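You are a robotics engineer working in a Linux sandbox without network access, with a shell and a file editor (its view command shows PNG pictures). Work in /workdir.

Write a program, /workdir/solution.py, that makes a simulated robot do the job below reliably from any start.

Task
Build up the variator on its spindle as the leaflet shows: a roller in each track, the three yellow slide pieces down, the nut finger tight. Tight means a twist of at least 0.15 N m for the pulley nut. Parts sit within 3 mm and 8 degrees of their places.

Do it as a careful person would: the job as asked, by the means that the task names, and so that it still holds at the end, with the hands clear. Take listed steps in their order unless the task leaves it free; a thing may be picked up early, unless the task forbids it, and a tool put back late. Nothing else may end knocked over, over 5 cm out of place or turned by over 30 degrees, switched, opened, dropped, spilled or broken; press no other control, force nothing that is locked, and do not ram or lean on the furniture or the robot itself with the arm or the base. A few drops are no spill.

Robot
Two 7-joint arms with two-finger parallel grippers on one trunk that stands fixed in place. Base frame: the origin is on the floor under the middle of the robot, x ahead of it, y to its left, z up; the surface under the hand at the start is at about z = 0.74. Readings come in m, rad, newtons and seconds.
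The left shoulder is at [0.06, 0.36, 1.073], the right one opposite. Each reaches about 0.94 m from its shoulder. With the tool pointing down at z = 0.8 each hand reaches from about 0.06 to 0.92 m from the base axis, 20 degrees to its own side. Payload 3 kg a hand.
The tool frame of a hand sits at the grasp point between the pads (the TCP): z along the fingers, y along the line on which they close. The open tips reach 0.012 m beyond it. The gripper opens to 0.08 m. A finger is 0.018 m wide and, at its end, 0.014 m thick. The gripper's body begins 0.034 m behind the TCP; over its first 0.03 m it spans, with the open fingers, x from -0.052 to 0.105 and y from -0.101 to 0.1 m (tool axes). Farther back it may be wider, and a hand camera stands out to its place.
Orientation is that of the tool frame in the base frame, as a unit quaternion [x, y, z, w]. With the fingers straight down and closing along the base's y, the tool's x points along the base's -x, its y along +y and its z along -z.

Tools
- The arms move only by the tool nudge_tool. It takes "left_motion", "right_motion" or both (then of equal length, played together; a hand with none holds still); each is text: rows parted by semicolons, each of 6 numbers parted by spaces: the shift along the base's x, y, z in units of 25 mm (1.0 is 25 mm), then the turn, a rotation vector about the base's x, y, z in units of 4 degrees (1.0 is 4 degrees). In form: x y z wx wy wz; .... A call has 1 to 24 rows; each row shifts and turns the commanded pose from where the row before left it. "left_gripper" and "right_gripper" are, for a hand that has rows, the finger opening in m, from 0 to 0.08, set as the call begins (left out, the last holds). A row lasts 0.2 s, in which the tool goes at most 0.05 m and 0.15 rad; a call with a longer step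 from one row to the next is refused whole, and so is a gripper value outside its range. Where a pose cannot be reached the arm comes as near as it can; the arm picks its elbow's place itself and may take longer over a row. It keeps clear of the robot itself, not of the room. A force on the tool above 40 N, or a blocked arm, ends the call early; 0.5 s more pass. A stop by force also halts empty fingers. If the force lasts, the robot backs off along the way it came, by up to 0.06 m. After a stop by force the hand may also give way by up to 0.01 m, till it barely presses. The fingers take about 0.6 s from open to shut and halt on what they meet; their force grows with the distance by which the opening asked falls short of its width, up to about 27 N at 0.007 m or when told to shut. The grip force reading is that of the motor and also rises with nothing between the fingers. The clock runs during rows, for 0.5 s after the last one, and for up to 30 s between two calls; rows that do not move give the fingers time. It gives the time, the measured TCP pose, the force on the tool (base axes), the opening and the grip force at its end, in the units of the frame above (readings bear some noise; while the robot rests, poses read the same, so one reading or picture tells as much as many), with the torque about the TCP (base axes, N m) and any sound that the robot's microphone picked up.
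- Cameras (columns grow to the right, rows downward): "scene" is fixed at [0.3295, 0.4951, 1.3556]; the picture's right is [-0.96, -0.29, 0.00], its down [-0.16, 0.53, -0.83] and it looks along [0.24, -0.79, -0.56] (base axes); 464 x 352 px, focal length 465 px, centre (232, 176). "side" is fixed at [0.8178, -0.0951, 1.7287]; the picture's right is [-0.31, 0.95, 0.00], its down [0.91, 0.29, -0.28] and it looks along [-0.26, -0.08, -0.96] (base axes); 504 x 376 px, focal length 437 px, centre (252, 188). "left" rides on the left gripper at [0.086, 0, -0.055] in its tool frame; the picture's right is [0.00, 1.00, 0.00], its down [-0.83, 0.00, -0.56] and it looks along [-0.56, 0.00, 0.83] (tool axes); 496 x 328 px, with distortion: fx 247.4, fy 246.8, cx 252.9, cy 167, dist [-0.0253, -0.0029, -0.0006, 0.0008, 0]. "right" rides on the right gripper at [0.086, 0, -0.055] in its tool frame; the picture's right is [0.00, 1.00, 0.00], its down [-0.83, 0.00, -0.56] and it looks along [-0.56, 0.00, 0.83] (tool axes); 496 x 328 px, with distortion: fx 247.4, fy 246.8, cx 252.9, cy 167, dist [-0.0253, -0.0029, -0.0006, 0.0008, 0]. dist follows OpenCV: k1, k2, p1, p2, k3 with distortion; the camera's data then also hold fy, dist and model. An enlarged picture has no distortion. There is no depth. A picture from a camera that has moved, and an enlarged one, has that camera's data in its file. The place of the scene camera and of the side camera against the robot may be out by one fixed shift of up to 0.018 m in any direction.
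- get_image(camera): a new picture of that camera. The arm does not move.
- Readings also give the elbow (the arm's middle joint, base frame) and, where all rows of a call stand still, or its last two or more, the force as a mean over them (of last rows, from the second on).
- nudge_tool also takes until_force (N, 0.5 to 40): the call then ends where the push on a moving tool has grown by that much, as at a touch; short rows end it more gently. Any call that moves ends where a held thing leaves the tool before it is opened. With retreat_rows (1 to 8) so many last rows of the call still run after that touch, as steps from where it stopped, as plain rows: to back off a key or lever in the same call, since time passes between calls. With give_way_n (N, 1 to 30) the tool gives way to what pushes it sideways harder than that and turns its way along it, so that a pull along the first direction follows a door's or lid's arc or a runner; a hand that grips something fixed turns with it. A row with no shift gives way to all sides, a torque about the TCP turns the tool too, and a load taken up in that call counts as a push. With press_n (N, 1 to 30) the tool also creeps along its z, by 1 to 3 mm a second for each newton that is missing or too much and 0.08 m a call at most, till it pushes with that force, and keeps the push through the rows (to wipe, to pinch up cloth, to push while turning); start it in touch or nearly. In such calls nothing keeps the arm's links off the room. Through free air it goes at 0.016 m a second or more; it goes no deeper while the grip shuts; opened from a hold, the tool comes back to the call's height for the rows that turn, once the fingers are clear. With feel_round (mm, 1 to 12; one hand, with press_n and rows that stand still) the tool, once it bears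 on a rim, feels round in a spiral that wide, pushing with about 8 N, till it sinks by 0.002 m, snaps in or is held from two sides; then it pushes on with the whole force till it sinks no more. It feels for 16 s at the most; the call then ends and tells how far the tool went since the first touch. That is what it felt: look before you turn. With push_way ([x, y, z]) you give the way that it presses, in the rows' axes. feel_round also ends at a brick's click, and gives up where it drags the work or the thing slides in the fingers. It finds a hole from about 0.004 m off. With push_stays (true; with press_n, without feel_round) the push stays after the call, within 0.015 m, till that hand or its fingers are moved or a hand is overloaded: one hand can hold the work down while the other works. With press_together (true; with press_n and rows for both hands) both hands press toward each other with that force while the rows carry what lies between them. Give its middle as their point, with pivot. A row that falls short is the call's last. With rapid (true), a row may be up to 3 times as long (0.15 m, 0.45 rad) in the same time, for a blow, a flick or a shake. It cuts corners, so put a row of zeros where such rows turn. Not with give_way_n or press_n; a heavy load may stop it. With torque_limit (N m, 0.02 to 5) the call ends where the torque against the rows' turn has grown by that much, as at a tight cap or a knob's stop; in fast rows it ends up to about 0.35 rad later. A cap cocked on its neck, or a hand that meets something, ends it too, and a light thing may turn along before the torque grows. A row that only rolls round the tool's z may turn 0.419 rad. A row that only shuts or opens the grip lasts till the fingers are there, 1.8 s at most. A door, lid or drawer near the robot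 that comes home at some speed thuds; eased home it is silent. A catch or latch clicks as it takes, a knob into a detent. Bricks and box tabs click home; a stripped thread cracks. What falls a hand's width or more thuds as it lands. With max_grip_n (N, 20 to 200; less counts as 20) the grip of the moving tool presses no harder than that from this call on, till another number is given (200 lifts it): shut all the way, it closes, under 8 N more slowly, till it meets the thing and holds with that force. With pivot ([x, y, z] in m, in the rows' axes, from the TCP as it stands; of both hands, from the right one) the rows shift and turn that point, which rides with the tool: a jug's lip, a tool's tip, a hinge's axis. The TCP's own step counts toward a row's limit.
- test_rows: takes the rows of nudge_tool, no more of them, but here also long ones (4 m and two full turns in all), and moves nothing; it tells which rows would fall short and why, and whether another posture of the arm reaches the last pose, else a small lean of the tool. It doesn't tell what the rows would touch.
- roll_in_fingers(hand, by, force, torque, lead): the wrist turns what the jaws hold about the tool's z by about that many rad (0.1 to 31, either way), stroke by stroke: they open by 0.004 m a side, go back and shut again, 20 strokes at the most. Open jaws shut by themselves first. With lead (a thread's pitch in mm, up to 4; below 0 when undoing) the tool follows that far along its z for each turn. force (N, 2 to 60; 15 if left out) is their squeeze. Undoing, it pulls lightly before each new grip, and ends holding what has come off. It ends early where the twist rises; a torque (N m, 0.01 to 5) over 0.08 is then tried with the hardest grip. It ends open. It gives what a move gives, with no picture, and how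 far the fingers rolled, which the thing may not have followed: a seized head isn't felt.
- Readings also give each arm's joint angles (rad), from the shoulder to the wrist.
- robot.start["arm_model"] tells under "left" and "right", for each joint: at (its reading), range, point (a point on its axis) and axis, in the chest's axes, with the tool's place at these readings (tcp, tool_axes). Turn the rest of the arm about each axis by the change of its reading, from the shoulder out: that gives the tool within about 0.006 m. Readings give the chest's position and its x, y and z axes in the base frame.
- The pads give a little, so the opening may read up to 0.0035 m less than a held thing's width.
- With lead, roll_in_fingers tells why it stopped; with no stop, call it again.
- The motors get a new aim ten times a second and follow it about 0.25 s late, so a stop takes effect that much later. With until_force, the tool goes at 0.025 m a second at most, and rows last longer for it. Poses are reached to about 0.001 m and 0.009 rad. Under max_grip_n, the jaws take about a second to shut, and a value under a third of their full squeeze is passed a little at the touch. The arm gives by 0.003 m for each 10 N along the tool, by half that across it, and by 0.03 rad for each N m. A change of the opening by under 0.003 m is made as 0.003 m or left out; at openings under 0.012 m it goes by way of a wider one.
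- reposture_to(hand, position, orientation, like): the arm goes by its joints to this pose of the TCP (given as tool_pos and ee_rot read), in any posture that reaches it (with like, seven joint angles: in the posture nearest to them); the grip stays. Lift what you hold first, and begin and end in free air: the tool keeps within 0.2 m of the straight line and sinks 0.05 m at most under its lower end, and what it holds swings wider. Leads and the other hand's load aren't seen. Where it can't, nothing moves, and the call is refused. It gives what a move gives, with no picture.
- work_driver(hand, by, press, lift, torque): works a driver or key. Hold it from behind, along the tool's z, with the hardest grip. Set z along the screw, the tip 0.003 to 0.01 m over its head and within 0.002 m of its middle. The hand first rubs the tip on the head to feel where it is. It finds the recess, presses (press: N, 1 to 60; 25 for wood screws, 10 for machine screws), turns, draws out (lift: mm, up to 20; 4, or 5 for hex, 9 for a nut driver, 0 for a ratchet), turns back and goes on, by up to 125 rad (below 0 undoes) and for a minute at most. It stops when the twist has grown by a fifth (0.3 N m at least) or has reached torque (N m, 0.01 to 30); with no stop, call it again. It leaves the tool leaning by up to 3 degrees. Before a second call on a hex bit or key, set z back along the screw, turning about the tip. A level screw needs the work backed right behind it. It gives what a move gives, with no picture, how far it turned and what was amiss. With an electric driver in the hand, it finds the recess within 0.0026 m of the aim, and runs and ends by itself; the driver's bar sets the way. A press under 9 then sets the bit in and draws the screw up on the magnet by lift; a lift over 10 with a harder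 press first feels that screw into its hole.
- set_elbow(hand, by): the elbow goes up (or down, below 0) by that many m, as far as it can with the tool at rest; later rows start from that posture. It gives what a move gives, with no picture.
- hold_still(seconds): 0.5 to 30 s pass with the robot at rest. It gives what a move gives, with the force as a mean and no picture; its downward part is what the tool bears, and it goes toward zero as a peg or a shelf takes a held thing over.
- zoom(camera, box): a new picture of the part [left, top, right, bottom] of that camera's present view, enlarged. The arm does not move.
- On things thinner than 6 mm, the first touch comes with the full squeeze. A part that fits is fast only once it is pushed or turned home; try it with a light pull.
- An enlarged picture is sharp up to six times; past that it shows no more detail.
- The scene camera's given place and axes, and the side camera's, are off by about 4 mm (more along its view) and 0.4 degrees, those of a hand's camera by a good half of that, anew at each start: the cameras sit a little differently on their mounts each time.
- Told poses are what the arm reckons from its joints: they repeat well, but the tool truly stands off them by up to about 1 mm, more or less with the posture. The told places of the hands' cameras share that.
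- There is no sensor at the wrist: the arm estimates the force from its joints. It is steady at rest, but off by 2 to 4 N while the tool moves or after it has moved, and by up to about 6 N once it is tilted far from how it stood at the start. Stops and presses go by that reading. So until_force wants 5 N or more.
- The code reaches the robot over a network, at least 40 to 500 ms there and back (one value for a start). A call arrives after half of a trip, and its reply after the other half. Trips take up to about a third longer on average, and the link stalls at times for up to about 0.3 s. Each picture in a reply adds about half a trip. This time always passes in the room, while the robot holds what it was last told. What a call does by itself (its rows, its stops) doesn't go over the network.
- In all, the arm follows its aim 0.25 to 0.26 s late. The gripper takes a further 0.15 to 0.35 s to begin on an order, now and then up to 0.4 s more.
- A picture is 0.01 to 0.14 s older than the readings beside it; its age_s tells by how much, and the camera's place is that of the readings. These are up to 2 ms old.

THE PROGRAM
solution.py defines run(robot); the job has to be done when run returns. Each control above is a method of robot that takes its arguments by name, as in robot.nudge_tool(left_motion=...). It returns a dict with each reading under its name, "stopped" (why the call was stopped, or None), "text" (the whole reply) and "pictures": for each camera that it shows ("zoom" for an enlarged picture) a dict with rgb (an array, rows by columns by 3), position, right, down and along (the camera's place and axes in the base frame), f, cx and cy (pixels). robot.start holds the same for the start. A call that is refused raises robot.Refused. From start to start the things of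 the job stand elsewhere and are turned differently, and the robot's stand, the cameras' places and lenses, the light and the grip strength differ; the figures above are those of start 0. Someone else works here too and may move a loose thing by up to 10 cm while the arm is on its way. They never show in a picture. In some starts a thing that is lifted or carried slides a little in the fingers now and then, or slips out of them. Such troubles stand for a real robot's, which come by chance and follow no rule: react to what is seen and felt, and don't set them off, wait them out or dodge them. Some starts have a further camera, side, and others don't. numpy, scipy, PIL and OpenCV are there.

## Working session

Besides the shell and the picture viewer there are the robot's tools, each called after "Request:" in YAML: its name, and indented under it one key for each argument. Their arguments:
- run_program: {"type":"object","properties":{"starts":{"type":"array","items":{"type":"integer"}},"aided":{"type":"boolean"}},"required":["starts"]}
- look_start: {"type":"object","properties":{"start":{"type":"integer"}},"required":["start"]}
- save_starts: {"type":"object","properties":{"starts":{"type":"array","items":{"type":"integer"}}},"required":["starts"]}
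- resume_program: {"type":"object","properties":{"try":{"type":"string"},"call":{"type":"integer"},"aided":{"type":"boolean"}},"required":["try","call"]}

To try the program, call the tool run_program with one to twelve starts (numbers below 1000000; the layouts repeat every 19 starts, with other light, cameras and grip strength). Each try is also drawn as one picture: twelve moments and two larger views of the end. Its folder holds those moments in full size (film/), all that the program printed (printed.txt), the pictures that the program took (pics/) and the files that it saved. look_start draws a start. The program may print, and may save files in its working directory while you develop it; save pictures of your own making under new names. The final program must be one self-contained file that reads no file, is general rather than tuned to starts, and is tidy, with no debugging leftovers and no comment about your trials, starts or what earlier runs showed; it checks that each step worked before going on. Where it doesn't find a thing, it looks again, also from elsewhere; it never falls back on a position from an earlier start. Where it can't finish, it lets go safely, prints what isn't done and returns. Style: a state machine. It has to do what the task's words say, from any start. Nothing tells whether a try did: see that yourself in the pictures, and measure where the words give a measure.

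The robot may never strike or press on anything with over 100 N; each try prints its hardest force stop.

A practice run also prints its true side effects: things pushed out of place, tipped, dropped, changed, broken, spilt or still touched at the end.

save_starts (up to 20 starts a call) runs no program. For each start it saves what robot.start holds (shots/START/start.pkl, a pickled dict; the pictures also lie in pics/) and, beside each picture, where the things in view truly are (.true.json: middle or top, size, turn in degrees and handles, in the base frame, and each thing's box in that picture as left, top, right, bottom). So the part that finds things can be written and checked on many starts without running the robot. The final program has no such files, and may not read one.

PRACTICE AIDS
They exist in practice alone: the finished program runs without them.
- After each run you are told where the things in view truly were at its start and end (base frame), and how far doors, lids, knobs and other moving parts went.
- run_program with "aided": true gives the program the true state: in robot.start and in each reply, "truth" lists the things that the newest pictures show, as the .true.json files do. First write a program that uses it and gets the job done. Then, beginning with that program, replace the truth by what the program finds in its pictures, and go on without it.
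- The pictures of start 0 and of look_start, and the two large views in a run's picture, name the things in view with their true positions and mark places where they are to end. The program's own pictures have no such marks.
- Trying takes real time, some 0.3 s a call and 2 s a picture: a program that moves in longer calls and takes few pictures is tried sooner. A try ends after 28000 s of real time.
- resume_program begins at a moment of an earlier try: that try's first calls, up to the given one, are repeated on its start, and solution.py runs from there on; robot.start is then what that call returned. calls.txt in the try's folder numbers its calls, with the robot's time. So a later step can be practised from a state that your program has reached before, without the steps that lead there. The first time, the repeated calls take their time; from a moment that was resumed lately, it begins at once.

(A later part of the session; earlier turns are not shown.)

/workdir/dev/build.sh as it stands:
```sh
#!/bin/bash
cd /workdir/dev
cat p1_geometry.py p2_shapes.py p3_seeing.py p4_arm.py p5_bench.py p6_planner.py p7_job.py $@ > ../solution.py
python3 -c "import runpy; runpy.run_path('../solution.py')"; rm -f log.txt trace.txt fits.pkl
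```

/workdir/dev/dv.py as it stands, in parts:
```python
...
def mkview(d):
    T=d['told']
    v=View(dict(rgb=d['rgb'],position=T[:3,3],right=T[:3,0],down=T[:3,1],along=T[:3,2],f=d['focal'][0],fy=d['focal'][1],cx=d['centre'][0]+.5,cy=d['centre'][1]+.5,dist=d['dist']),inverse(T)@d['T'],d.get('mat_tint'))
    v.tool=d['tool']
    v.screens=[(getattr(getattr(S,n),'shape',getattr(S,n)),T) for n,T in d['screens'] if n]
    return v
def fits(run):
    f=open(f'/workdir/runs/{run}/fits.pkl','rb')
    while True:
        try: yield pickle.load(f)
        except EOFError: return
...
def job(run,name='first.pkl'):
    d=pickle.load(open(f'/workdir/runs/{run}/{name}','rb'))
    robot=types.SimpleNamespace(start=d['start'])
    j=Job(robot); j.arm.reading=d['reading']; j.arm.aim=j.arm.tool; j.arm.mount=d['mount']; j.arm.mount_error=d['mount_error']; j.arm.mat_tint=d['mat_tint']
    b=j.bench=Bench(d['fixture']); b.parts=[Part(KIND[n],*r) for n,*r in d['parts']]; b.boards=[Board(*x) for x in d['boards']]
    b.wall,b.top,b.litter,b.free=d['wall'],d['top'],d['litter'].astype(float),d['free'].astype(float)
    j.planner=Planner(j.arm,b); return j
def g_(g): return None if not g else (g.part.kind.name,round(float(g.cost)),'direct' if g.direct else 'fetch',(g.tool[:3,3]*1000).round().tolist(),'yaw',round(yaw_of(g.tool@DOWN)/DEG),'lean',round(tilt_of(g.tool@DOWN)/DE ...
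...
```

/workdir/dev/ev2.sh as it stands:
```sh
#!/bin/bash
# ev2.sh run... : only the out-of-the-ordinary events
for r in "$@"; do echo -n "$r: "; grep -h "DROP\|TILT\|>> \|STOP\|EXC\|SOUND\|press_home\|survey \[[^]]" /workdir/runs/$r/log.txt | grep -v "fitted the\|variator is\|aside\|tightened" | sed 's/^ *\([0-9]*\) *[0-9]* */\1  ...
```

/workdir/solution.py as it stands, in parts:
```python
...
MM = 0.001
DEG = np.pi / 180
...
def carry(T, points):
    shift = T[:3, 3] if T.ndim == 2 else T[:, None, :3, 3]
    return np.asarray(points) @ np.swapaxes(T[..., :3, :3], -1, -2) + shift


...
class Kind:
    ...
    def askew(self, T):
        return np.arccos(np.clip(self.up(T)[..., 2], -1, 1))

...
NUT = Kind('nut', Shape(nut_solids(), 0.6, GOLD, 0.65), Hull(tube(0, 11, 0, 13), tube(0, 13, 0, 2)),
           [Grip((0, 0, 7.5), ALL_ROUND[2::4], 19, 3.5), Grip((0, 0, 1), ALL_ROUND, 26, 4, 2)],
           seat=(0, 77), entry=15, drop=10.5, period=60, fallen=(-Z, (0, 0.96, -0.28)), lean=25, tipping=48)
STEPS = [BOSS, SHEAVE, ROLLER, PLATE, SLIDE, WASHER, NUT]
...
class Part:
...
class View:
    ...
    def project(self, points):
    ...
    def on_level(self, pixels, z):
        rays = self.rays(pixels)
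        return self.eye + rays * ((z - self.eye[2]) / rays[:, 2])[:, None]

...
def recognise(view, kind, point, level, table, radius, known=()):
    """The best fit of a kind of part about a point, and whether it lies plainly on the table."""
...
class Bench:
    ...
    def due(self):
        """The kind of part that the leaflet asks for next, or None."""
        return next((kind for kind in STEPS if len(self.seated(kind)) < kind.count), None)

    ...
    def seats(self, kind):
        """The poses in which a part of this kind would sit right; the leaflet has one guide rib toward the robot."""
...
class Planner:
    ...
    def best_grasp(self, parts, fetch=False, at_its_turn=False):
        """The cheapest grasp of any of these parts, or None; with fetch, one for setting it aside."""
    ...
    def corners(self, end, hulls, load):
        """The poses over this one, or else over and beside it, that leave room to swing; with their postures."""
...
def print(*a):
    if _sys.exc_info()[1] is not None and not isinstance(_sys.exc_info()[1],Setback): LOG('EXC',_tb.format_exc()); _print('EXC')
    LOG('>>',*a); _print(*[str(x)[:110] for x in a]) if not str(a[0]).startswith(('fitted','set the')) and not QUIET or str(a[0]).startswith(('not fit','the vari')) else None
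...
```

Request:
run_program:
  starts: [73]

```text
start 73: the program ran to its end; ended at 976 s after 464 calls; force stops 0; side effects: none; picture: runs/046_start73/film.png
truly, at the start (base frame, m): pulley boss middle [0.428, -0.186, 0.755], turned -175.0 degrees; sliding sheave middle [0.608, -0.389, 0.76], turned 21.0 degrees; roller weight middle [0.475, -0.157, 0.749], turned -23.0 degrees; roller weight middle [0.752, -0.082, 0.749], turned 92.0 degrees; roller weight middle [0.663, -0.245, 0.749], turned 10.0 degrees; roller weight middle [0.429, -0.116, 0.749], turned 15.0 degrees; roller weight middle [0.782, 0.03, 0.749], turned 174.0 degrees; roller weight middle [0.583, -0.279, 0.749], turned -37.0 degrees; ramp plate middle [0.448, -0.441, 0.747], turned -74.0 degrees; slide piece middle [0.479, -0.008, 0.748], turned -135.0 degrees; slide piece middle [0.389, -0.241, 0.748], turned 92.0 degrees; slide piece middle [0.56, 0.037, 0.748], turned -32.0 degrees; pulley washer middle [0.688, -0.117, 0.741], turned -99.0 degrees; pulley nut middle [0.724, -0.23, 0.747], turned 79.0 degrees; clutch bolt middle [0.528, 0.223, 0.755], turned -90.0 degrees; clutch bolt middle [0.578, 0.223, 0.755], turned -90.0 degrees
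truly, at the end (base frame, m): pulley boss middle [0.583, -0.185, 0.785], turned 161.0 degrees; sliding sheave middle [0.582, -0.185, 0.79], turned 149.0 degrees; roller weight middle [0.583, -0.157, 0.79], turned -91.0 degrees; roller weight middle [0.582, -0.212, 0.79], turned 89.0 degrees; roller weight middle [0.558, -0.199, 0.79], turned 29.0 degrees; roller weight middle [0.607, -0.199, 0.79], turned -31.0 degrees; roller weight middle [0.607, -0.171, 0.79], turned -151.0 degrees; roller weight middle [0.558, -0.17, 0.79], turned -31.0 degrees; ramp plate middle [0.583, -0.185, 0.807], turned 29.0 degrees; slide piece middle [0.538, -0.184, 0.804], turned 179.0 degrees; slide piece middle [0.605, -0.147, 0.804], turned 59.0 degrees; slide piece middle [0.604, -0.223, 0.804], turned -61.0 degrees; pulley washer middle [0.583, -0.185, 0.815], turned -158.0 degrees; pulley nut middle [0.583, -0.185, 0.823], turned -74.0 degrees; friction plate middle [0.441, 0.343, 0.752], turned -90.0 degrees; release bearing middle [0.44, 0.227, 0.745], turned -90.0 degrees
the variator is built up and the nut is tight
```

```bash
cd /workdir/dev; ./ev2.sh 046_start73; grep -n "lean=25" p2_shapes.py
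```

```text
046_start73: 127 approach: sliding sheave is not where it was|571 fit: part left fingers| aside=1 rolls=3 turns=1
225:           seat=(0, 77), entry=15, drop=10.5, period=60, fallen=(-Z, (0, 0.96, -0.28)), lean=25, tipping=48)
```

```bash
cd /workdir/dev; cat > /tmp/a10.py <<'E'
from dv import *
j=job('045_start73'); b=j.bench
for t,name,T,score,ok,d in fits('045_start73'):
    if name=='nut rec' and round(t)==1058:
        v=mkview(d); m=carry(T,NUT.shape.middle)
        p=v.on_level(v.project(m),0.7402+np.ptp(NUT.shape.corners[:,2])*.65)[0]
        f,on=recognise(v,NUT,p,0.7402,0.7402,10*MM+NUT.shape.radius/5); break
b.parts=[]
for k in STEPS[:-1]:
    for s in b.seats(k)[:k.count]: b.parts.append(Part(k,s,True,False))
nut=Part(NUT,f.pose,on_table=on); b.parts.append(nut)
print(round(NUT.askew(f.pose)/DEG),on,b.due().name,g_(j.planner.best_grasp([nut])))
E
PYTHONPATH=.:$PYTHONPATH python3 /tmp/a10.py
./build.sh; cd ..; wc -l solution.py; awk 'length>120' solution.py | wc -l; grep -nE "open\(|pickle|truth|aided|import |#" solution.py; python3 -m pyflakes solution.py 2>&1 | head; cp solution.py dev/final_047.py
```

```text
33 False nut ('nut', 61, 'fetch', [692.0, -179.0, 764.0], 'yaw', 40, 'lean', 11)
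2017 solution.py
0
7:import itertools
8:from collections import namedtuple
9:from dataclasses import dataclass, field
10:from functools import cached_property
12:import cv2
13:import numpy as np
14:from scipy.spatial.transform import Rotation
21:# ---------------------------------------------------------------- geometry
230:# ---------------------------------------------------------------- the shapes of the things, in mm
343:# ---------------------------------------------------------------- the kinds of parts
471:# ---------------------------------------------------------------- seeing
752:# ---------------------------------------------------------------- the arm
941:# ---------------------------------------------------------------- the bench
1213:# ---------------------------------------------------------------- choosing grasps, places, viewpoints and routes
1459:# ---------------------------------------------------------------- the job
1499:    # ------------------------------------------------ moving and looking
1639:    # ------------------------------------------------ getting to know the bench
1717:    # ------------------------------------------------ one part
1977:    # ------------------------------------------------ setbacks and the end
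python3.13: No module named pyflakes
```

Request:
run_program:
  starts: [76,77,78,79,80,81,82,83,84,85,86,87]
  aided: false

```text
start 76: the program ran to its end; ended at 888 s after 411 calls; force stops 0; side effects: none; picture: runs/047_start76/film.png
truly, at the start (base frame, m): pulley boss middle [0.536, -0.164, 0.755], turned -128.0 degrees; sliding sheave middle [0.694, -0.342, 0.76], turned -125.0 degrees; roller weight middle [0.762, -0.122, 0.749], turned -148.0 degrees; roller weight middle [0.757, -0.016, 0.749], turned -145.0 degrees; roller weight middle [0.832, 0.016, 0.749], turned 113.0 degrees; roller weight middle [0.509, -0.063, 0.749], turned -89.0 degrees; roller weight middle [0.488, 0.022, 0.749], turned 47.0 degrees; roller weight middle [0.712, -0.143, 0.749], turned -82.0 degrees; ramp plate middle [0.512, -0.415, 0.753], turned 12.0 degrees; slide piece middle [0.561, -0.083, 0.748], turned 138.0 degrees; slide piece middle [0.447, -0.186, 0.748], turned -133.0 degrees; slide piece middle [0.54, 0.039, 0.748], turned 37.0 degrees; pulley washer middle [0.771, -0.163, 0.747], turned -85.0 degrees; pulley nut middle [0.549, -0.223, 0.747], turned -29.0 degrees; clutch bolt middle [0.578, 0.223, 0.755], turned -90.0 degrees; steel plate middle [0.615, 0.117, 0.751], turned -90.0 degrees
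truly, at the end (base frame, m): pulley boss middle [0.633, -0.185, 0.785], turned -152.0 degrees; sliding sheave middle [0.633, -0.185, 0.79], turned -91.0 degrees; roller weight middle [0.608, -0.198, 0.79], turned -151.0 degrees; roller weight middle [0.657, -0.199, 0.79], turned 149.0 degrees; roller weight middle [0.633, -0.214, 0.79], turned -91.0 degrees; roller weight middle [0.633, -0.157, 0.79], turned -91.0 degrees; roller weight middle [0.657, -0.171, 0.79], turned 30.0 degrees; roller weight middle [0.609, -0.171, 0.79], turned -31.0 degrees; ramp plate middle [0.633, -0.185, 0.807], turned 148.0 degrees; slide piece middle [0.654, -0.224, 0.804], turned -61.0 degrees; slide piece middle [0.589, -0.184, 0.804], turned 179.0 degrees; slide piece middle [0.656, -0.147, 0.804], turned 59.0 degrees; pulley washer middle [0.632, -0.185, 0.815], turned -63.0 degrees; pulley nut middle [0.633, -0.185, 0.823], turned -10.0 degrees; leaflet middle [0.904, -0.232, 0.873], turned -90.0 degrees; steel plate middle [0.615, 0.117, 0.751], turned -90.0 degrees
fitted the boss
set the nut aside
fit: the part left the fingers
fitted the roller
fitted the roller
fitted the roller
fitted the roller
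set the roller aside
fitted the roller
set the roller aside
fitted the roller
fitted the ramp plate
fitted the slide piece
fitted the slide piece
fitted the slide piece
set the washer aside
fitted the washer
tightened the nut
the variator is built up and the nut is tight

start 77: the program ran to its end; ended at 877 s after 484 calls; force stops 0; side effects: none; picture: runs/047_start77/film.png
truly, at the start (base frame, m): pulley boss middle [0.56, -0.129, 0.755], turned 164.0 degrees; sliding sheave middle [0.736, -0.396, 0.76], turned 99.0 degrees; roller weight middle [0.549, -0.3, 0.749], turned 146.0 degrees; roller weight middle [0.856, -0.445, 0.749], turned 58.0 degrees; roller weight middle [0.865, -0.221, 0.749], turned 33.0 degrees; roller weight middle [0.619, -0.183, 0.749], turned -141.0 degrees; roller weight middle [0.55, -0.224, 0.749], turned 158.0 degrees; roller weight middle [0.834, -0.173, 0.749], turned 100.0 degrees; ramp plate middle [0.551, -0.407, 0.757], turned -122.0 degrees; slide piece middle [0.616, -0.297, 0.748], turned 12.0 degrees; slide piece middle [0.738, -0.29, 0.748], turned -52.0 degrees; slide piece middle [0.603, -0.218, 0.748], turned 167.0 degrees; pulley washer middle [0.765, -0.155, 0.741], turned -71.0 degrees; pulley nut middle [0.854, -0.321, 0.747], turned -42.0 degrees; steel plate middle [0.54, 0.067, 0.751], turned -90.0 degrees; steel plate middle [0.665, 0.067, 0.751], turned -90.0 degrees
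truly, at the end (base frame, m): pulley boss middle [0.683, -0.235, 0.785], turned 152.0 degrees; sliding sheave middle [0.683, -0.235, 0.79], turned 150.0 degrees; roller weight middle [0.683, -0.263, 0.79], turned 90.0 degrees; roller weight middle [0.66, -0.221, 0.79], turned 150.0 degrees; roller weight middle [0.708, -0.221, 0.79], turned 30.0 degrees; roller weight middle [0.659, -0.249, 0.79], turned -151.0 degrees; roller weight middle [0.708, -0.249, 0.79], turned 150.0 degrees; roller weight middle [0.684, -0.207, 0.79], turned 89.0 degrees; ramp plate middle [0.683, -0.235, 0.807], turned 149.0 degrees; slide piece middle [0.706, -0.197, 0.804], turned 59.0 degrees; slide piece middle [0.704, -0.273, 0.804], turned -61.0 degrees; slide piece middle [0.639, -0.234, 0.804], turned 179.0 degrees; pulley washer middle [0.683, -0.235, 0.815], turned -60.0 degrees; pulley nut middle [0.683, -0.235, 0.823], turned -48.0 degrees; steel plate middle [0.665, 0.067, 0.751], turned -90.0 degrees; leaflet middle [1.006, -0.29, 0.873], turned -91.0 degrees
take: the boss is not between the fingers
fitted the boss
set the roller aside
set the slide piece aside
fitted the sliding sheave
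fitted the roller
fitted the roller
fitted the roller
fitted the roller
fitted the roller
set the roller aside
fitted the roller
fitted the ramp plate
fitted the slide piece
set the slide piece aside
fitted the slide piece
set the slide piece aside
fitted the slide piece
fitted the washer
tightened the nut
the variator is built up and the nut is tight

start 78: the program ran to its end; ended at 815 s after 402 calls; force stops 0; side effects: none; picture: runs/047_start78/film.png
truly, at the start (base frame, m): pulley boss middle [0.536, -0.338, 0.755], turned 43.0 degrees; sliding sheave middle [0.642, -0.411, 0.76], turned 102.0 degrees; roller weight middle [0.364, -0.213, 0.749], turned 152.0 degrees; roller weight middle [0.657, -0.172, 0.749], turned -58.0 degrees; roller weight middle [0.365, -0.28, 0.749], turned -120.0 degrees; roller weight middle [0.422, -0.185, 0.749], turned -159.0 degrees; roller weight middle [0.404, -0.271, 0.749], turned 157.0 degrees; roller weight middle [0.409, -0.23, 0.749], turned 129.0 degrees; ramp plate middle [0.383, -0.451, 0.754], turned -118.0 degrees; slide piece middle [0.439, -0.092, 0.748], turned -114.0 degrees; slide piece middle [0.658, -0.097, 0.748], turned -63.0 degrees; slide piece middle [0.337, -0.087, 0.748], turned 161.0 degrees; pulley washer middle [0.688, -0.275, 0.741], turned -85.0 degrees; pulley nut middle [0.51, -0.424, 0.747], turned 31.0 degrees; steel plate middle [0.515, 0.067, 0.751], turned -90.0 degrees; steel plate middle [0.64, 0.067, 0.751], turned -90.0 degrees
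truly, at the end (base frame, m): pulley boss middle [0.533, -0.235, 0.785], turned 82.0 degrees; sliding sheave middle [0.533, -0.235, 0.79], turned 150.0 degrees; roller weight middle [0.558, -0.249, 0.79], turned 150.0 degrees; roller weight middle [0.508, -0.221, 0.79], turned -27.0 degrees; roller weight middle [0.533, -0.207, 0.79], turned -90.0 degrees; roller weight middle [0.557, -0.222, 0.79], turned -150.0 degrees; roller weight middle [0.509, -0.249, 0.79], turned 30.0 degrees; roller weight middle [0.533, -0.263, 0.79], turned 90.0 degrees; ramp plate middle [0.533, -0.235, 0.807], turned 149.0 degrees; slide piece middle [0.489, -0.235, 0.804], turned 180.0 degrees; slide piece middle [0.555, -0.197, 0.804], turned 60.0 degrees; slide piece middle [0.555, -0.274, 0.804], turned -60.0 degrees; pulley washer middle [0.532, -0.234, 0.815], turned -122.0 degrees; pulley nut middle [0.533, -0.235, 0.823], turned 74.0 degrees; friction plate middle [0.391, 0.293, 0.752], turned -90.0 degrees; leaflet middle [0.834, -0.188, 0.873], turned -87.0 degrees
fitted the boss
fitted the sliding sheave
fitted the roller
fitted the roller
fitted the roller
fitted the roller
fitted the roller
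set the roller aside
fitted the roller
set the ramp plate aside
fitted the ramp plate
fitted the slide piece
fitted the slide piece
fitted the slide piece
fitted the washer
tightened the nut
the variator is built up and the nut is tight

start 79: the program ran to its end; ended at 1014 s after 476 calls; force stops 0; side effects: none; picture: runs/047_start79/film.png
truly, at the start (base frame, m): pulley boss middle [0.594, -0.47, 0.755], turned -22.0 degrees; sliding sheave middle [0.709, -0.395, 0.76], turned 160.0 degrees; roller weight middle [0.471, -0.07, 0.749], turned 136.0 degrees; roller weight middle [0.496, -0.233, 0.749], turned -82.0 degrees; roller weight middle [0.524, -0.175, 0.749], turned 137.0 degrees; roller weight middle [0.804, -0.021, 0.749], turned 101.0 degrees; roller weight middle [0.453, -0.236, 0.749], turned -49.0 degrees; roller weight middle [0.563, -0.145, 0.749], turned 97.0 degrees; ramp plate middle [0.564, -0.327, 0.754], turned -85.0 degrees; slide piece middle [0.53, -0.235, 0.748], turned -131.0 degrees; slide piece middle [0.794, -0.162, 0.748], turned -89.0 degrees; slide piece middle [0.478, -0.129, 0.748], turned -121.0 degrees; pulley washer middle [0.741, -0.197, 0.741], turned -57.0 degrees; pulley nut middle [0.539, -0.084, 0.747], turned 173.0 degrees; steel plate middle [0.615, 0.067, 0.751], turned -90.0 degrees; steel plate middle [0.74, 0.067, 0.751], turned -90.0 degrees
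truly, at the end (base frame, m): pulley boss middle [0.633, -0.235, 0.785], turned 28.0 degrees; sliding sheave middle [0.633, -0.235, 0.79], turned 153.0 degrees; roller weight middle [0.635, -0.263, 0.79], turned 93.0 degrees; roller weight middle [0.61, -0.251, 0.79], turned -147.0 degrees; roller weight middle [0.658, -0.248, 0.79], turned 153.0 degrees; roller weight middle [0.608, -0.223, 0.79], turned -27.0 degrees; roller weight middle [0.656, -0.22, 0.79], turned 33.0 degrees; roller weight middle [0.632, -0.207, 0.79], turned 93.0 degrees; ramp plate middle [0.633, -0.235, 0.807], turned -88.0 degrees; slide piece middle [0.653, -0.196, 0.804], turned 62.0 degrees; slide piece middle [0.657, -0.273, 0.804], turned -58.0 degrees; slide piece middle [0.589, -0.237, 0.804], turned -177.0 degrees; pulley washer middle [0.633, -0.235, 0.815], turned 159.0 degrees; pulley nut middle [0.633, -0.235, 0.823], turned 139.0 degrees; leaflet middle [0.948, -0.274, 0.873], turned -92.0 degrees; steel plate middle [0.615, 0.067, 0.751], turned -90.0 degrees
fitted the boss
fitted the sliding sheave
fitted the roller
fitted the roller
take: the roller is not between the fingers
fitted the roller
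fitted the roller
set the roller aside
fitted the roller
set the roller aside
fitted the roller
check: the ramp plate does not sit right
check: the ramp plate does not sit right
check: the ramp plate does not sit right
check: the ramp plate does not sit right
check: the ramp plate does not sit right
fitted the ramp plate
fitted the slide piece
set the slide piece aside
fitted the slide piece
set the slide piece aside
fitted the slide piece
fitted the washer
tightened the nut
the variator is built up and the nut is tight

start 80: the program ran to its end; ended at 805 s after 430 calls; force stops 0; side effects: none; picture: runs/047_start80/film.png
truly, at the start (base frame, m): pulley boss middle [0.398, -0.084, 0.755], turned -124.0 degrees; sliding sheave middle [0.539, -0.445, 0.76], turned 90.0 degrees; roller weight middle [0.609, -0.238, 0.749], turned 148.0 degrees; roller weight middle [0.443, -0.242, 0.749], turned -39.0 degrees; roller weight middle [0.699, -0.335, 0.749], turned 165.0 degrees; roller weight middle [0.349, -0.309, 0.749], turned 30.0 degrees; roller weight middle [0.344, -0.355, 0.749], turned 175.0 degrees; roller weight middle [0.413, -0.205, 0.749], turned 172.0 degrees; ramp plate middle [0.38, -0.503, 0.753], turned -86.0 degrees; slide piece middle [0.376, -0.247, 0.748], turned 142.0 degrees; slide piece middle [0.686, -0.25, 0.748], turned 50.0 degrees; slide piece middle [0.524, -0.197, 0.748], turned 10.0 degrees; pulley washer middle [0.63, -0.407, 0.741], turned -111.0 degrees; pulley nut middle [0.629, -0.316, 0.747], turned 115.0 degrees; steel plate middle [0.515, 0.017, 0.751], turned -90.0 degrees; steel plate middle [0.39, 0.017, 0.751], turned -90.0 degrees
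truly, at the end (base frame, m): pulley boss middle [0.533, -0.285, 0.785], turned -131.0 degrees; sliding sheave middle [0.533, -0.284, 0.79], turned 145.0 degrees; roller weight middle [0.531, -0.312, 0.79], turned 86.0 degrees; roller weight middle [0.507, -0.296, 0.79], turned 25.0 degrees; roller weight middle [0.558, -0.272, 0.79], turned -155.0 degrees; roller weight middle [0.51, -0.268, 0.79], turned 145.0 degrees; roller weight middle [0.535, -0.256, 0.79], turned -95.0 degrees; roller weight middle [0.556, -0.3, 0.79], turned 145.0 degrees; ramp plate middle [0.533, -0.285, 0.807], turned 25.0 degrees; slide piece middle [0.489, -0.281, 0.804], turned 175.0 degrees; slide piece middle [0.558, -0.248, 0.804], turned 55.0 degrees; slide piece middle [0.551, -0.324, 0.804], turned -65.0 degrees; pulley washer middle [0.533, -0.285, 0.815], turned -28.0 degrees; pulley nut middle [0.533, -0.285, 0.823], turned 75.0 degrees; friction plate middle [0.391, 0.243, 0.752], turned -90.0 degrees; leaflet middle [0.851, -0.347, 0.873], turned -82.0 degrees
fitted the boss
set the roller aside
fitted the sliding sheave
fitted the roller
fitted the roller
fitted the roller
fitted the roller
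fitted the roller
fitted the roller
set the ramp plate aside
fitted the ramp plate
fitted the slide piece
fitted the slide piece
set the slide piece aside
the slide piece stopped 4.6 mm above its seat
fitted the slide piece
fitted the washer
set the nut aside
tightened the nut
the variator is built up and the nut is tight

start 81: the program ran to its end; ended at 726 s after 390 calls; force stops 0; side effects: none; picture: runs/047_start81/film.png
truly, at the start (base frame, m): pulley boss middle [0.516, -0.056, 0.755], turned 163.0 degrees; sliding sheave middle [0.65, -0.43, 0.76], turned -14.0 degrees; roller weight middle [0.561, 0.03, 0.749], turned 122.0 degrees; roller weight middle [0.703, -0.303, 0.749], turned -23.0 degrees; roller weight middle [0.751, -0.089, 0.749], turned -7.0 degrees; roller weight middle [0.696, -0.117, 0.749], turned -151.0 degrees; roller weight middle [0.554, -0.069, 0.749], turned 101.0 degrees; roller weight middle [0.776, -0.126, 0.749], turned -55.0 degrees; ramp plate middle [0.494, -0.211, 0.747], turned -157.0 degrees; slide piece middle [0.785, -0.293, 0.748], turned 24.0 degrees; slide piece middle [0.644, -0.086, 0.748], turned -169.0 degrees; slide piece middle [0.428, -0.112, 0.748], turned -154.0 degrees; pulley washer middle [0.764, -0.194, 0.741], turned -107.0 degrees; pulley nut middle [0.74, -0.257, 0.747], turned -118.0 degrees; steel plate middle [0.49, 0.117, 0.751], turned -90.0 degrees; release bearing middle [0.49, 0.227, 0.745], turned -90.0 degrees
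truly, at the end (base frame, m): pulley boss middle [0.633, -0.185, 0.785], turned -173.0 degrees; sliding sheave middle [0.633, -0.185, 0.79], turned 26.0 degrees; roller weight middle [0.634, -0.157, 0.79], turned 86.0 degrees; roller weight middle [0.656, -0.201, 0.79], turned -34.0 degrees; roller weight middle [0.658, -0.173, 0.79], turned 26.0 degrees; roller weight middle [0.607, -0.197, 0.79], turned -154.0 degrees; roller weight middle [0.61, -0.169, 0.79], turned 146.0 degrees; roller weight middle [0.631, -0.213, 0.79], turned 86.0 degrees; ramp plate middle [0.633, -0.185, 0.807], turned 145.0 degrees; slide piece middle [0.658, -0.149, 0.804], turned 55.0 degrees; slide piece middle [0.652, -0.225, 0.804], turned -65.0 degrees; slide piece middle [0.589, -0.181, 0.804], turned 176.0 degrees; pulley washer middle [0.633, -0.185, 0.815], turned 148.0 degrees; pulley nut middle [0.633, -0.185, 0.823], turned 108.0 degrees; leaflet middle [0.932, -0.115, 0.873], turned -87.0 degrees; steel plate middle [0.615, 0.117, 0.751], turned -90.0 degrees
fitted the boss
fitted the sliding sheave
fitted the roller
fitted the roller
fitted the roller
fitted the roller
fitted the roller
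set the roller aside
fitted the roller
fitted the ramp plate
fitted the slide piece
fitted the slide piece
set the slide piece aside
fitted the slide piece
fitted the washer
tightened the nut
the variator is built up and the nut is tight

start 82: the program ran to its end; ended at 1007 s after 459 calls; force stops 0; side effects: none; picture: runs/047_start82/film.png
truly, at the start (base frame, m): pulley boss middle [0.333, -0.259, 0.755], turned -48.0 degrees; sliding sheave middle [0.588, -0.535, 0.76], turned -16.0 degrees; roller weight middle [0.319, -0.145, 0.749], turned -176.0 degrees; roller weight middle [0.601, -0.188, 0.749], turned 29.0 degrees; roller weight middle [0.309, -0.195, 0.749], turned 103.0 degrees; roller weight middle [0.523, -0.204, 0.749], turned -77.0 degrees; roller weight middle [0.683, -0.31, 0.749], turned 96.0 degrees; roller weight middle [0.323, -0.35, 0.749], turned -139.0 degrees; ramp plate middle [0.334, -0.535, 0.747], turned 115.0 degrees; slide piece middle [0.477, -0.48, 0.748], turned -171.0 degrees; slide piece middle [0.474, -0.381, 0.748], turned 54.0 degrees; slide piece middle [0.558, -0.217, 0.748], turned 120.0 degrees; pulley washer middle [0.629, -0.313, 0.741], turned -112.0 degrees; pulley nut middle [0.573, -0.334, 0.747], turned 141.0 degrees; steel plate middle [0.465, 0.017, 0.751], turned -90.0 degrees; steel plate middle [0.59, 0.017, 0.751], turned -90.0 degrees
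truly, at the end (base frame, m): pulley boss middle [0.483, -0.285, 0.785], turned -66.0 degrees; sliding sheave middle [0.483, -0.285, 0.79], turned 32.0 degrees; roller weight middle [0.507, -0.297, 0.79], turned 153.0 degrees; roller weight middle [0.459, -0.3, 0.79], turned 32.0 degrees; roller weight middle [0.483, -0.313, 0.79], turned 93.0 degrees; roller weight middle [0.457, -0.272, 0.79], turned 152.0 degrees; roller weight middle [0.506, -0.27, 0.79], turned -148.0 degrees; roller weight middle [0.481, -0.257, 0.79], turned 92.0 degrees; ramp plate middle [0.483, -0.285, 0.807], turned 152.0 degrees; slide piece middle [0.438, -0.286, 0.804], turned -178.0 degrees; slide piece middle [0.503, -0.246, 0.804], turned 62.0 degrees; slide piece middle [0.506, -0.322, 0.804], turned -58.0 degrees; pulley washer middle [0.482, -0.285, 0.815], turned -64.0 degrees; pulley nut middle [0.483, -0.285, 0.823], turned -166.0 degrees; release bearing middle [0.34, 0.127, 0.745], turned -90.0 degrees; steel plate middle [0.465, 0.017, 0.751], turned -90.0 degrees
set the boss aside
fitted the boss
fitted the sliding sheave
fitted the roller
fitted the roller
fitted the roller
fitted the roller
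fitted the roller
set the roller aside
fitted the roller
set the ramp plate aside
fitted the ramp plate
fitted the slide piece
set the slide piece aside
fitted the slide piece
set the slide piece aside
the slide piece stopped 4.6 mm above its seat
fitted the slide piece
fitted the washer
set the nut aside
tightened the nut
the variator is built up and the nut is tight

start 83: the program ran to its end; ended at 872 s after 461 calls; force stops 0; side effects: none; picture: runs/047_start83/film.png
truly, at the start (base frame, m): pulley boss middle [0.41, -0.23, 0.755], turned -143.0 degrees; sliding sheave middle [0.661, -0.434, 0.76], turned 134.0 degrees; roller weight middle [0.709, -0.187, 0.749], turned -87.0 degrees; roller weight middle [0.584, -0.122, 0.749], turned 71.0 degrees; roller weight middle [0.563, -0.201, 0.749], turned -31.0 degrees; roller weight middle [0.481, -0.175, 0.749], turned -109.0 degrees; roller weight middle [0.473, -0.12, 0.749], turned 83.0 degrees; roller weight middle [0.702, -0.113, 0.749], turned 110.0 degrees; ramp plate middle [0.474, -0.481, 0.756], turned -177.0 degrees; slide piece middle [0.667, -0.212, 0.748], turned 126.0 degrees; slide piece middle [0.665, -0.278, 0.748], turned 10.0 degrees; slide piece middle [0.473, -0.249, 0.748], turned -2.0 degrees; pulley washer middle [0.703, -0.256, 0.748], turned -91.0 degrees; pulley nut middle [0.397, -0.166, 0.747], turned -76.0 degrees; steel plate middle [0.565, 0.017, 0.751], turned -90.0 degrees; clutch bolt middle [0.578, 0.123, 0.755], turned -90.0 degrees
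truly, at the end (base frame, m): pulley boss middle [0.583, -0.285, 0.785], turned 175.0 degrees; sliding sheave middle [0.582, -0.285, 0.79], turned 151.0 degrees; roller weight middle [0.606, -0.271, 0.79], turned -149.0 degrees; roller weight middle [0.607, -0.299, 0.79], turned -29.0 degrees; roller weight middle [0.583, -0.313, 0.79], turned -89.0 degrees; roller weight middle [0.558, -0.3, 0.79], turned -149.0 degrees; roller weight middle [0.582, -0.257, 0.79], turned 91.0 degrees; roller weight middle [0.558, -0.272, 0.79], turned 151.0 degrees; ramp plate middle [0.583, -0.285, 0.807], turned -90.0 degrees; slide piece middle [0.539, -0.286, 0.804], turned -179.0 degrees; slide piece middle [0.604, -0.247, 0.804], turned 61.0 degrees; slide piece middle [0.605, -0.323, 0.804], turned -59.0 degrees; pulley washer middle [0.582, -0.285, 0.815], turned -140.0 degrees; pulley nut middle [0.583, -0.285, 0.823], turned -105.0 degrees; friction plate middle [0.441, 0.243, 0.752], turned -90.0 degrees; leaflet middle [0.892, -0.275, 0.873], turned -88.0 degrees
fitted the boss
set the washer aside
fitted the sliding sheave
fitted the roller
fitted the roller
approach: the roller is not where it was
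fitted the roller
fitted the roller
fitted the roller
set the roller aside
fitted the roller
fitted the ramp plate
fitted the slide piece
set the slide piece aside
fitted the slide piece
set the slide piece aside
fitted the slide piece
fitted the washer
tightened the nut
the variator is built up and the nut is tight

start 84: the program ran to its end; ended at 1009 s after 501 calls; force stops 0; side effects: none; picture: runs/047_start84/film.png
truly, at the start (base frame, m): pulley boss middle [0.756, -0.143, 0.755], turned -60.0 degrees; sliding sheave middle [0.67, -0.514, 0.76], turned 133.0 degrees; roller weight middle [0.53, -0.183, 0.749], turned 109.0 degrees; roller weight middle [0.45, -0.275, 0.749], turned 25.0 degrees; roller weight middle [0.614, -0.218, 0.749], turned 90.0 degrees; roller weight middle [0.756, -0.344, 0.749], turned -14.0 degrees; roller weight middle [0.489, -0.366, 0.749], turned 134.0 degrees; roller weight middle [0.531, -0.26, 0.749], turned -80.0 degrees; ramp plate middle [0.491, -0.537, 0.747], turned 70.0 degrees; slide piece middle [0.802, -0.236, 0.748], turned -153.0 degrees; slide piece middle [0.539, -0.329, 0.748], turned -21.0 degrees; slide piece middle [0.722, -0.309, 0.748], turned 48.0 degrees; pulley washer middle [0.731, -0.235, 0.741], turned -119.0 degrees; pulley nut middle [0.457, -0.171, 0.747], turned 145.0 degrees; clutch bolt middle [0.628, 0.123, 0.755], turned -90.0 degrees; clutch bolt middle [0.678, 0.123, 0.755], turned -90.0 degrees
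truly, at the end (base frame, m): pulley boss middle [0.633, -0.285, 0.785], turned -1.0 degrees; sliding sheave middle [0.634, -0.285, 0.79], turned 152.0 degrees; roller weight middle [0.633, -0.257, 0.79], turned 92.0 degrees; roller weight middle [0.658, -0.271, 0.79], turned 32.0 degrees; roller weight middle [0.61, -0.3, 0.79], turned 32.0 degrees; roller weight middle [0.659, -0.298, 0.79], turned -28.0 degrees; roller weight middle [0.635, -0.313, 0.79], turned 92.0 degrees; roller weight middle [0.609, -0.272, 0.79], turned 152.0 degrees; ramp plate middle [0.633, -0.285, 0.807], turned 152.0 degrees; slide piece middle [0.589, -0.287, 0.804], turned -178.0 degrees; slide piece middle [0.657, -0.323, 0.804], turned -58.0 degrees; slide piece middle [0.654, -0.246, 0.804], turned 62.0 degrees; pulley washer middle [0.633, -0.284, 0.815], turned 53.0 degrees; pulley nut middle [0.633, -0.285, 0.823], turned 136.0 degrees; steel plate middle [0.615, 0.017, 0.751], turned -90.0 degrees; leaflet middle [0.954, -0.352, 0.873], turned -86.0 degrees
approach: the boss is not where it was
fitted the boss
fitted the sliding sheave
fitted the roller
fitted the roller
fitted the roller
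fitted the roller
fitted the roller
set the roller aside
fitted the roller
inspect: a roller no longer sits right
fitted the roller
fitted the ramp plate
fitted the slide piece
set the slide piece aside
fitted the slide piece
set the slide piece aside
fitted the slide piece
set the washer aside
fitted the washer
tightened the nut
the variator is built up and the nut is tight

start 85: the program ran to its end; ended at 865 s after 401 calls; force stops 0; side effects: none; picture: runs/047_start85/film.png
truly, at the start (base frame, m): pulley boss middle [0.523, -0.103, 0.755], turned -99.0 degrees; sliding sheave middle [0.55, -0.338, 0.76], turned -100.0 degrees; roller weight middle [0.311, -0.004, 0.749], turned -86.0 degrees; roller weight middle [0.387, -0.199, 0.749], turned -61.0 degrees; roller weight middle [0.679, -0.217, 0.749], turned -53.0 degrees; roller weight middle [0.399, -0.133, 0.749], turned 124.0 degrees; roller weight middle [0.631, -0.108, 0.749], turned -38.0 degrees; roller weight middle [0.304, -0.165, 0.749], turned 84.0 degrees; ramp plate middle [0.324, -0.281, 0.754], turned 86.0 degrees; slide piece middle [0.394, -0.007, 0.748], turned 168.0 degrees; slide piece middle [0.638, 0.007, 0.748], turned -54.0 degrees; slide piece middle [0.653, -0.308, 0.748], turned -25.0 degrees; pulley washer middle [0.574, -0.222, 0.741], turned -71.0 degrees; pulley nut middle [0.639, -0.063, 0.747], turned 57.0 degrees; steel plate middle [0.465, 0.117, 0.751], turned -90.0 degrees; steel plate middle [0.34, 0.117, 0.751], turned -90.0 degrees
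truly, at the end (base frame, m): pulley boss middle [0.483, -0.185, 0.785], turned -102.0 degrees; sliding sheave middle [0.483, -0.185, 0.79], turned 26.0 degrees; roller weight middle [0.485, -0.157, 0.79], turned -93.0 degrees; roller weight middle [0.507, -0.2, 0.79], turned -34.0 degrees; roller weight middle [0.481, -0.212, 0.79], turned -94.0 degrees; roller weight middle [0.508, -0.173, 0.79], turned 26.0 degrees; roller weight middle [0.46, -0.169, 0.79], turned -34.0 degrees; roller weight middle [0.457, -0.197, 0.79], turned 26.0 degrees; ramp plate middle [0.483, -0.185, 0.807], turned 26.0 degrees; slide piece middle [0.439, -0.181, 0.804], turned 176.0 degrees; slide piece middle [0.507, -0.148, 0.804], turned 56.0 degrees; slide piece middle [0.502, -0.225, 0.804], turned -64.0 degrees; pulley washer middle [0.483, -0.185, 0.815], turned -109.0 degrees; pulley nut middle [0.483, -0.185, 0.823], turned 38.0 degrees; friction plate middle [0.341, 0.343, 0.752], turned -90.0 degrees; release bearing middle [0.34, 0.227, 0.745], turned -90.0 degrees
fitted the boss
set the roller aside
set the washer aside
fitted the sliding sheave
fitted the roller
fitted the roller
fitted the roller
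fitted the roller
fitted the roller
fitted the roller
set the ramp plate aside
fitted the ramp plate
fitted the slide piece
fitted the slide piece
fitted the slide piece
fitted the washer
tightened the nut
the variator is built up and the nut is tight

start 86: the program ran to its end; ended at 992 s after 490 calls; force stops 0; side effects: none; picture: runs/047_start86/film.png
truly, at the start (base frame, m): pulley boss middle [0.3, -0.263, 0.755], turned -4.0 degrees; sliding sheave middle [0.591, -0.353, 0.76], turned -46.0 degrees; roller weight middle [0.352, -0.21, 0.749], turned -98.0 degrees; roller weight middle [0.442, -0.305, 0.749], turned 73.0 degrees; roller weight middle [0.334, -0.043, 0.749], turned -24.0 degrees; roller weight middle [0.561, -0.091, 0.749], turned 59.0 degrees; roller weight middle [0.372, -0.095, 0.749], turned 25.0 degrees; roller weight middle [0.317, 0.011, 0.749], turned 151.0 degrees; ramp plate middle [0.365, -0.452, 0.747], turned -167.0 degrees; slide piece middle [0.624, -0.199, 0.748], turned 50.0 degrees; slide piece middle [0.278, -0.161, 0.748], turned 70.0 degrees; slide piece middle [0.545, -0.228, 0.748], turned 74.0 degrees; pulley washer middle [0.588, -0.143, 0.741], turned -104.0 degrees; pulley nut middle [0.398, -0.047, 0.747], turned 25.0 degrees; steel plate middle [0.59, 0.117, 0.751], turned -90.0 degrees; steel plate middle [0.465, 0.117, 0.751], turned -90.0 degrees
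truly, at the end (base frame, m): pulley boss middle [0.483, -0.184, 0.785], turned -2.0 degrees; sliding sheave middle [0.483, -0.184, 0.79], turned 28.0 degrees; roller weight middle [0.459, -0.169, 0.79], turned -32.0 degrees; roller weight middle [0.484, -0.156, 0.79], turned 89.0 degrees; roller weight middle [0.507, -0.198, 0.79], turned -32.0 degrees; roller weight middle [0.508, -0.17, 0.79], turned 28.0 degrees; roller weight middle [0.458, -0.198, 0.79], turned -152.0 degrees; roller weight middle [0.482, -0.212, 0.79], turned 89.0 degrees; ramp plate middle [0.483, -0.185, 0.807], turned 28.0 degrees; slide piece middle [0.439, -0.183, 0.804], turned 178.0 degrees; slide piece middle [0.506, -0.147, 0.804], turned 58.0 degrees; slide piece middle [0.503, -0.223, 0.804], turned -62.0 degrees; pulley washer middle [0.482, -0.185, 0.815], turned -180.0 degrees; pulley nut middle [0.483, -0.185, 0.823], turned 39.0 degrees; steel plate middle [0.34, 0.117, 0.751], turned -90.0 degrees; steel plate middle [0.465, 0.117, 0.751], turned -90.0 degrees
set the boss aside
fitted the boss
fitted the sliding sheave
fitted the roller
fitted the roller
fitted the roller
fitted the roller
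set the roller aside
fitted the roller
set the roller aside
fitted the roller
set the ramp plate aside
fitted the ramp plate
set the slide piece aside
fitted the slide piece
set the slide piece aside
fitted the slide piece
set the slide piece aside
the slide piece stopped 4.6 mm above its seat
fitted the slide piece
set the washer aside
fitted the washer
tightened the nut
the variator is built up and the nut is tight

start 87: the program ran to its end; ended at 1030 s after 521 calls; force stops 1, the hardest at 40 N; side effects: none; picture: runs/047_start87/film.png
truly, at the start (base frame, m): pulley boss middle [0.471, -0.404, 0.757], turned 180.0 degrees; sliding sheave middle [0.664, -0.462, 0.76], turned -159.0 degrees; roller weight middle [0.712, -0.154, 0.749], turned 146.0 degrees; roller weight middle [0.678, -0.346, 0.749], turned 158.0 degrees; roller weight middle [0.49, -0.229, 0.749], turned 34.0 degrees; roller weight middle [0.445, -0.269, 0.749], turned -142.0 degrees; roller weight middle [0.533, -0.191, 0.749], turned 62.0 degrees; roller weight middle [0.735, -0.075, 0.749], turned -143.0 degrees; ramp plate middle [0.421, -0.495, 0.754], turned -176.0 degrees; slide piece middle [0.488, -0.169, 0.748], turned -4.0 degrees; slide piece middle [0.493, -0.303, 0.748], turned -128.0 degrees; slide piece middle [0.4, -0.071, 0.748], turned 161.0 degrees; pulley washer middle [0.728, -0.195, 0.741], turned -96.0 degrees; pulley nut middle [0.725, -0.326, 0.747], turned -80.0 degrees; steel plate middle [0.565, 0.017, 0.751], turned -90.0 degrees; clutch bolt middle [0.578, 0.123, 0.755], turned -90.0 degrees
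truly, at the end (base frame, m): pulley boss middle [0.583, -0.285, 0.785], turned -179.0 degrees; sliding sheave middle [0.583, -0.285, 0.79], turned 150.0 degrees; roller weight middle [0.608, -0.299, 0.79], turned 150.0 degrees; roller weight middle [0.559, -0.271, 0.79], turned 150.0 degrees; roller weight middle [0.583, -0.313, 0.79], turned -89.0 degrees; roller weight middle [0.607, -0.272, 0.79], turned -150.0 degrees; roller weight middle [0.558, -0.299, 0.79], turned 30.0 degrees; roller weight middle [0.582, -0.257, 0.79], turned -91.0 degrees; ramp plate middle [0.583, -0.285, 0.807], turned -91.0 degrees; slide piece middle [0.604, -0.323, 0.804], turned -61.0 degrees; slide piece middle [0.605, -0.247, 0.804], turned 60.0 degrees; slide piece middle [0.539, -0.285, 0.804], turned 180.0 degrees; pulley washer middle [0.583, -0.285, 0.815], turned -98.0 degrees; pulley nut middle [0.583, -0.285, 0.823], turned -44.0 degrees; friction plate middle [0.441, 0.243, 0.752], turned -90.0 degrees; leaflet middle [0.903, -0.313, 0.873], turned -85.0 degrees
fitted the boss
take: the slide piece is not between the fingers
set the slide piece aside
fitted the sliding sheave
fitted the roller
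fitted the roller
fitted the roller
fitted the roller
fitted the roller
set the roller aside
fitted the roller
the ramp plate stopped 4.7 mm above its seat
fitted the ramp plate
fitted the slide piece
fitted the slide piece
set the slide piece aside
the slide piece stopped 4.7 mm above its seat
fitted the slide piece
fitted the washer
tightened the nut
the variator is built up and the nut is tight
```

```bash
cd /workdir; cmp solution.py dev/final_047.py && echo same; ls runs/047_start76 runs/047_start76/film | head -40; for s in 76 77 78 79 80 81 82 83 84 85 86 87; do echo "== $s"; grep -n "torque_limit" runs/047_start$s/calls.txt | cut -c1-60,200-520 | tail -2; done; echo; grep -niE "force" runs/047_start87/calls.txt | grep -vi "until_force" | cut -c1-300 | head
```

```text
same
runs/047_start76:
calls.txt
film
film.png
pics
printed.txt
solution.py

runs/047_start76/film:
00_0s.png
01_36s.png
02_70s.png
03_107s.png
04_135s.png
05_200s.png
06_248s.png
07_348s.png
08_431s.png
09_598s.png
10_704s.png
11_888s.png
== 76
== 77
== 78
== 79
== 80
== 81
== 82
== 83
== 84
== 85
== 86
== 87
```

View /workdir/runs/047_start79/film.png

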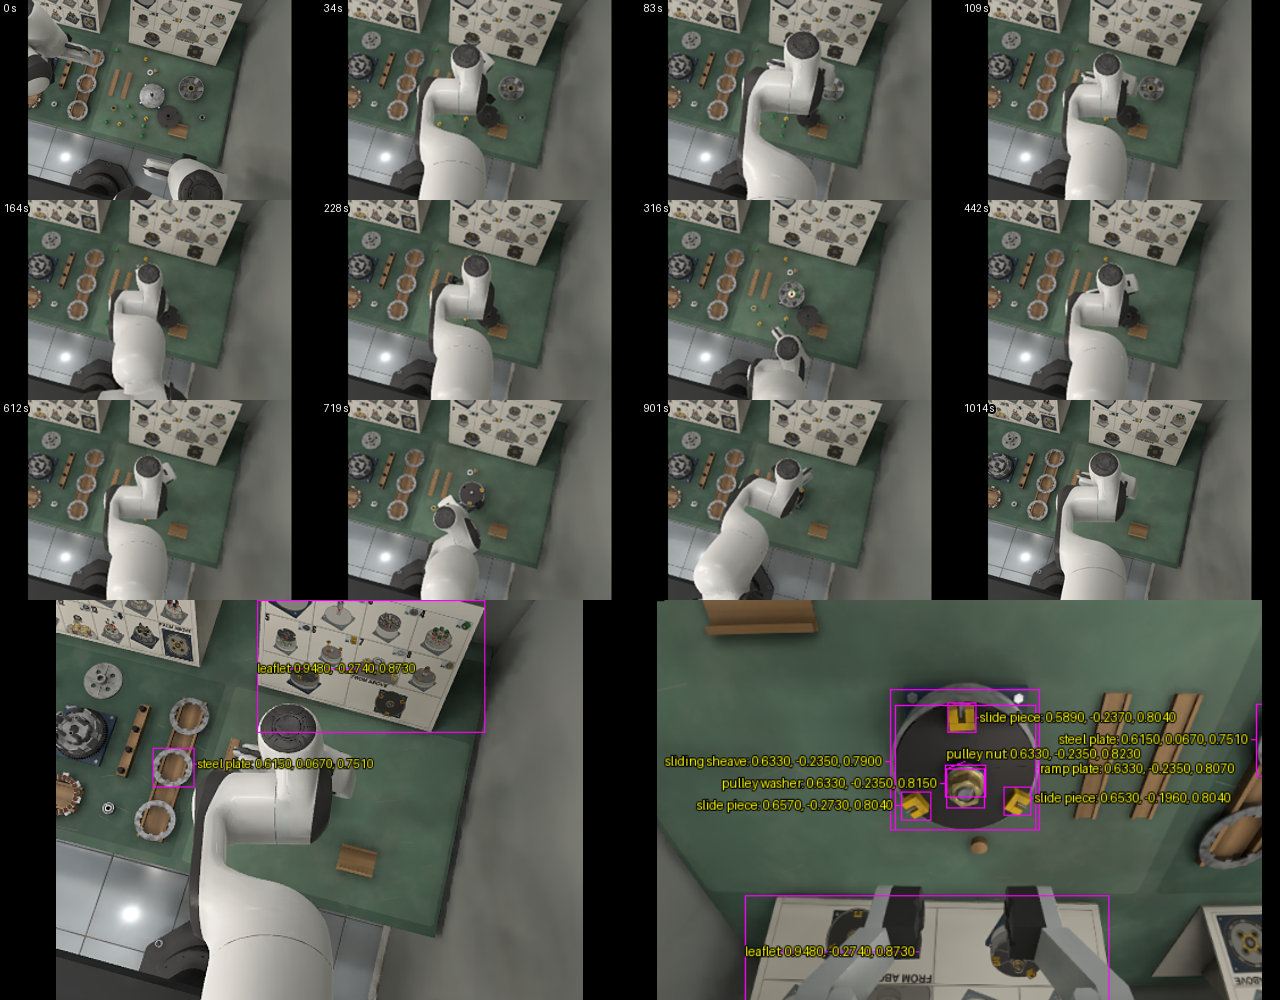

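```bash
cd /workdir/runs; tail -22 047_start79/calls.txt | cut -c1-260; echo; cut -d' ' -f3- 047_start87/calls.txt | grep -iE "40|above" | grep -iv "^nudge_tool *$" | cut -c1-200 | head -8; ls 047_start79/pics | wc -l; ls 047_start79/pics | tail -5
```

```text
455 831.8 s nudge_tool
456 832.3 s zoom
457 834.0 s nudge_tool
458 836.2 s nudge_tool
459 838.0 s nudge_tool
460 839.5 s nudge_tool
461 901.2 s roll_in_fingers
462 901.5 s zoom
463 962.5 s roll_in_fingers
464 962.8 s zoom
465 998.2 s roll_in_fingers
466 998.5 s zoom
467 1000.6 s nudge_tool
468 1001.6 s nudge_tool
469 1002.6 s nudge_tool
470 1003.9 s nudge_tool
471 1006.9 s nudge_tool
472 1008.4 s nudge_tool
473 1008.7 s zoom
474 1011.5 s nudge_tool
475 1013.2 s reposture_to
476 1013.6 s zoom

354
519_zoom.png
526_zoom.json
526_zoom.png
530_zoom.json
530_zoom.png
```

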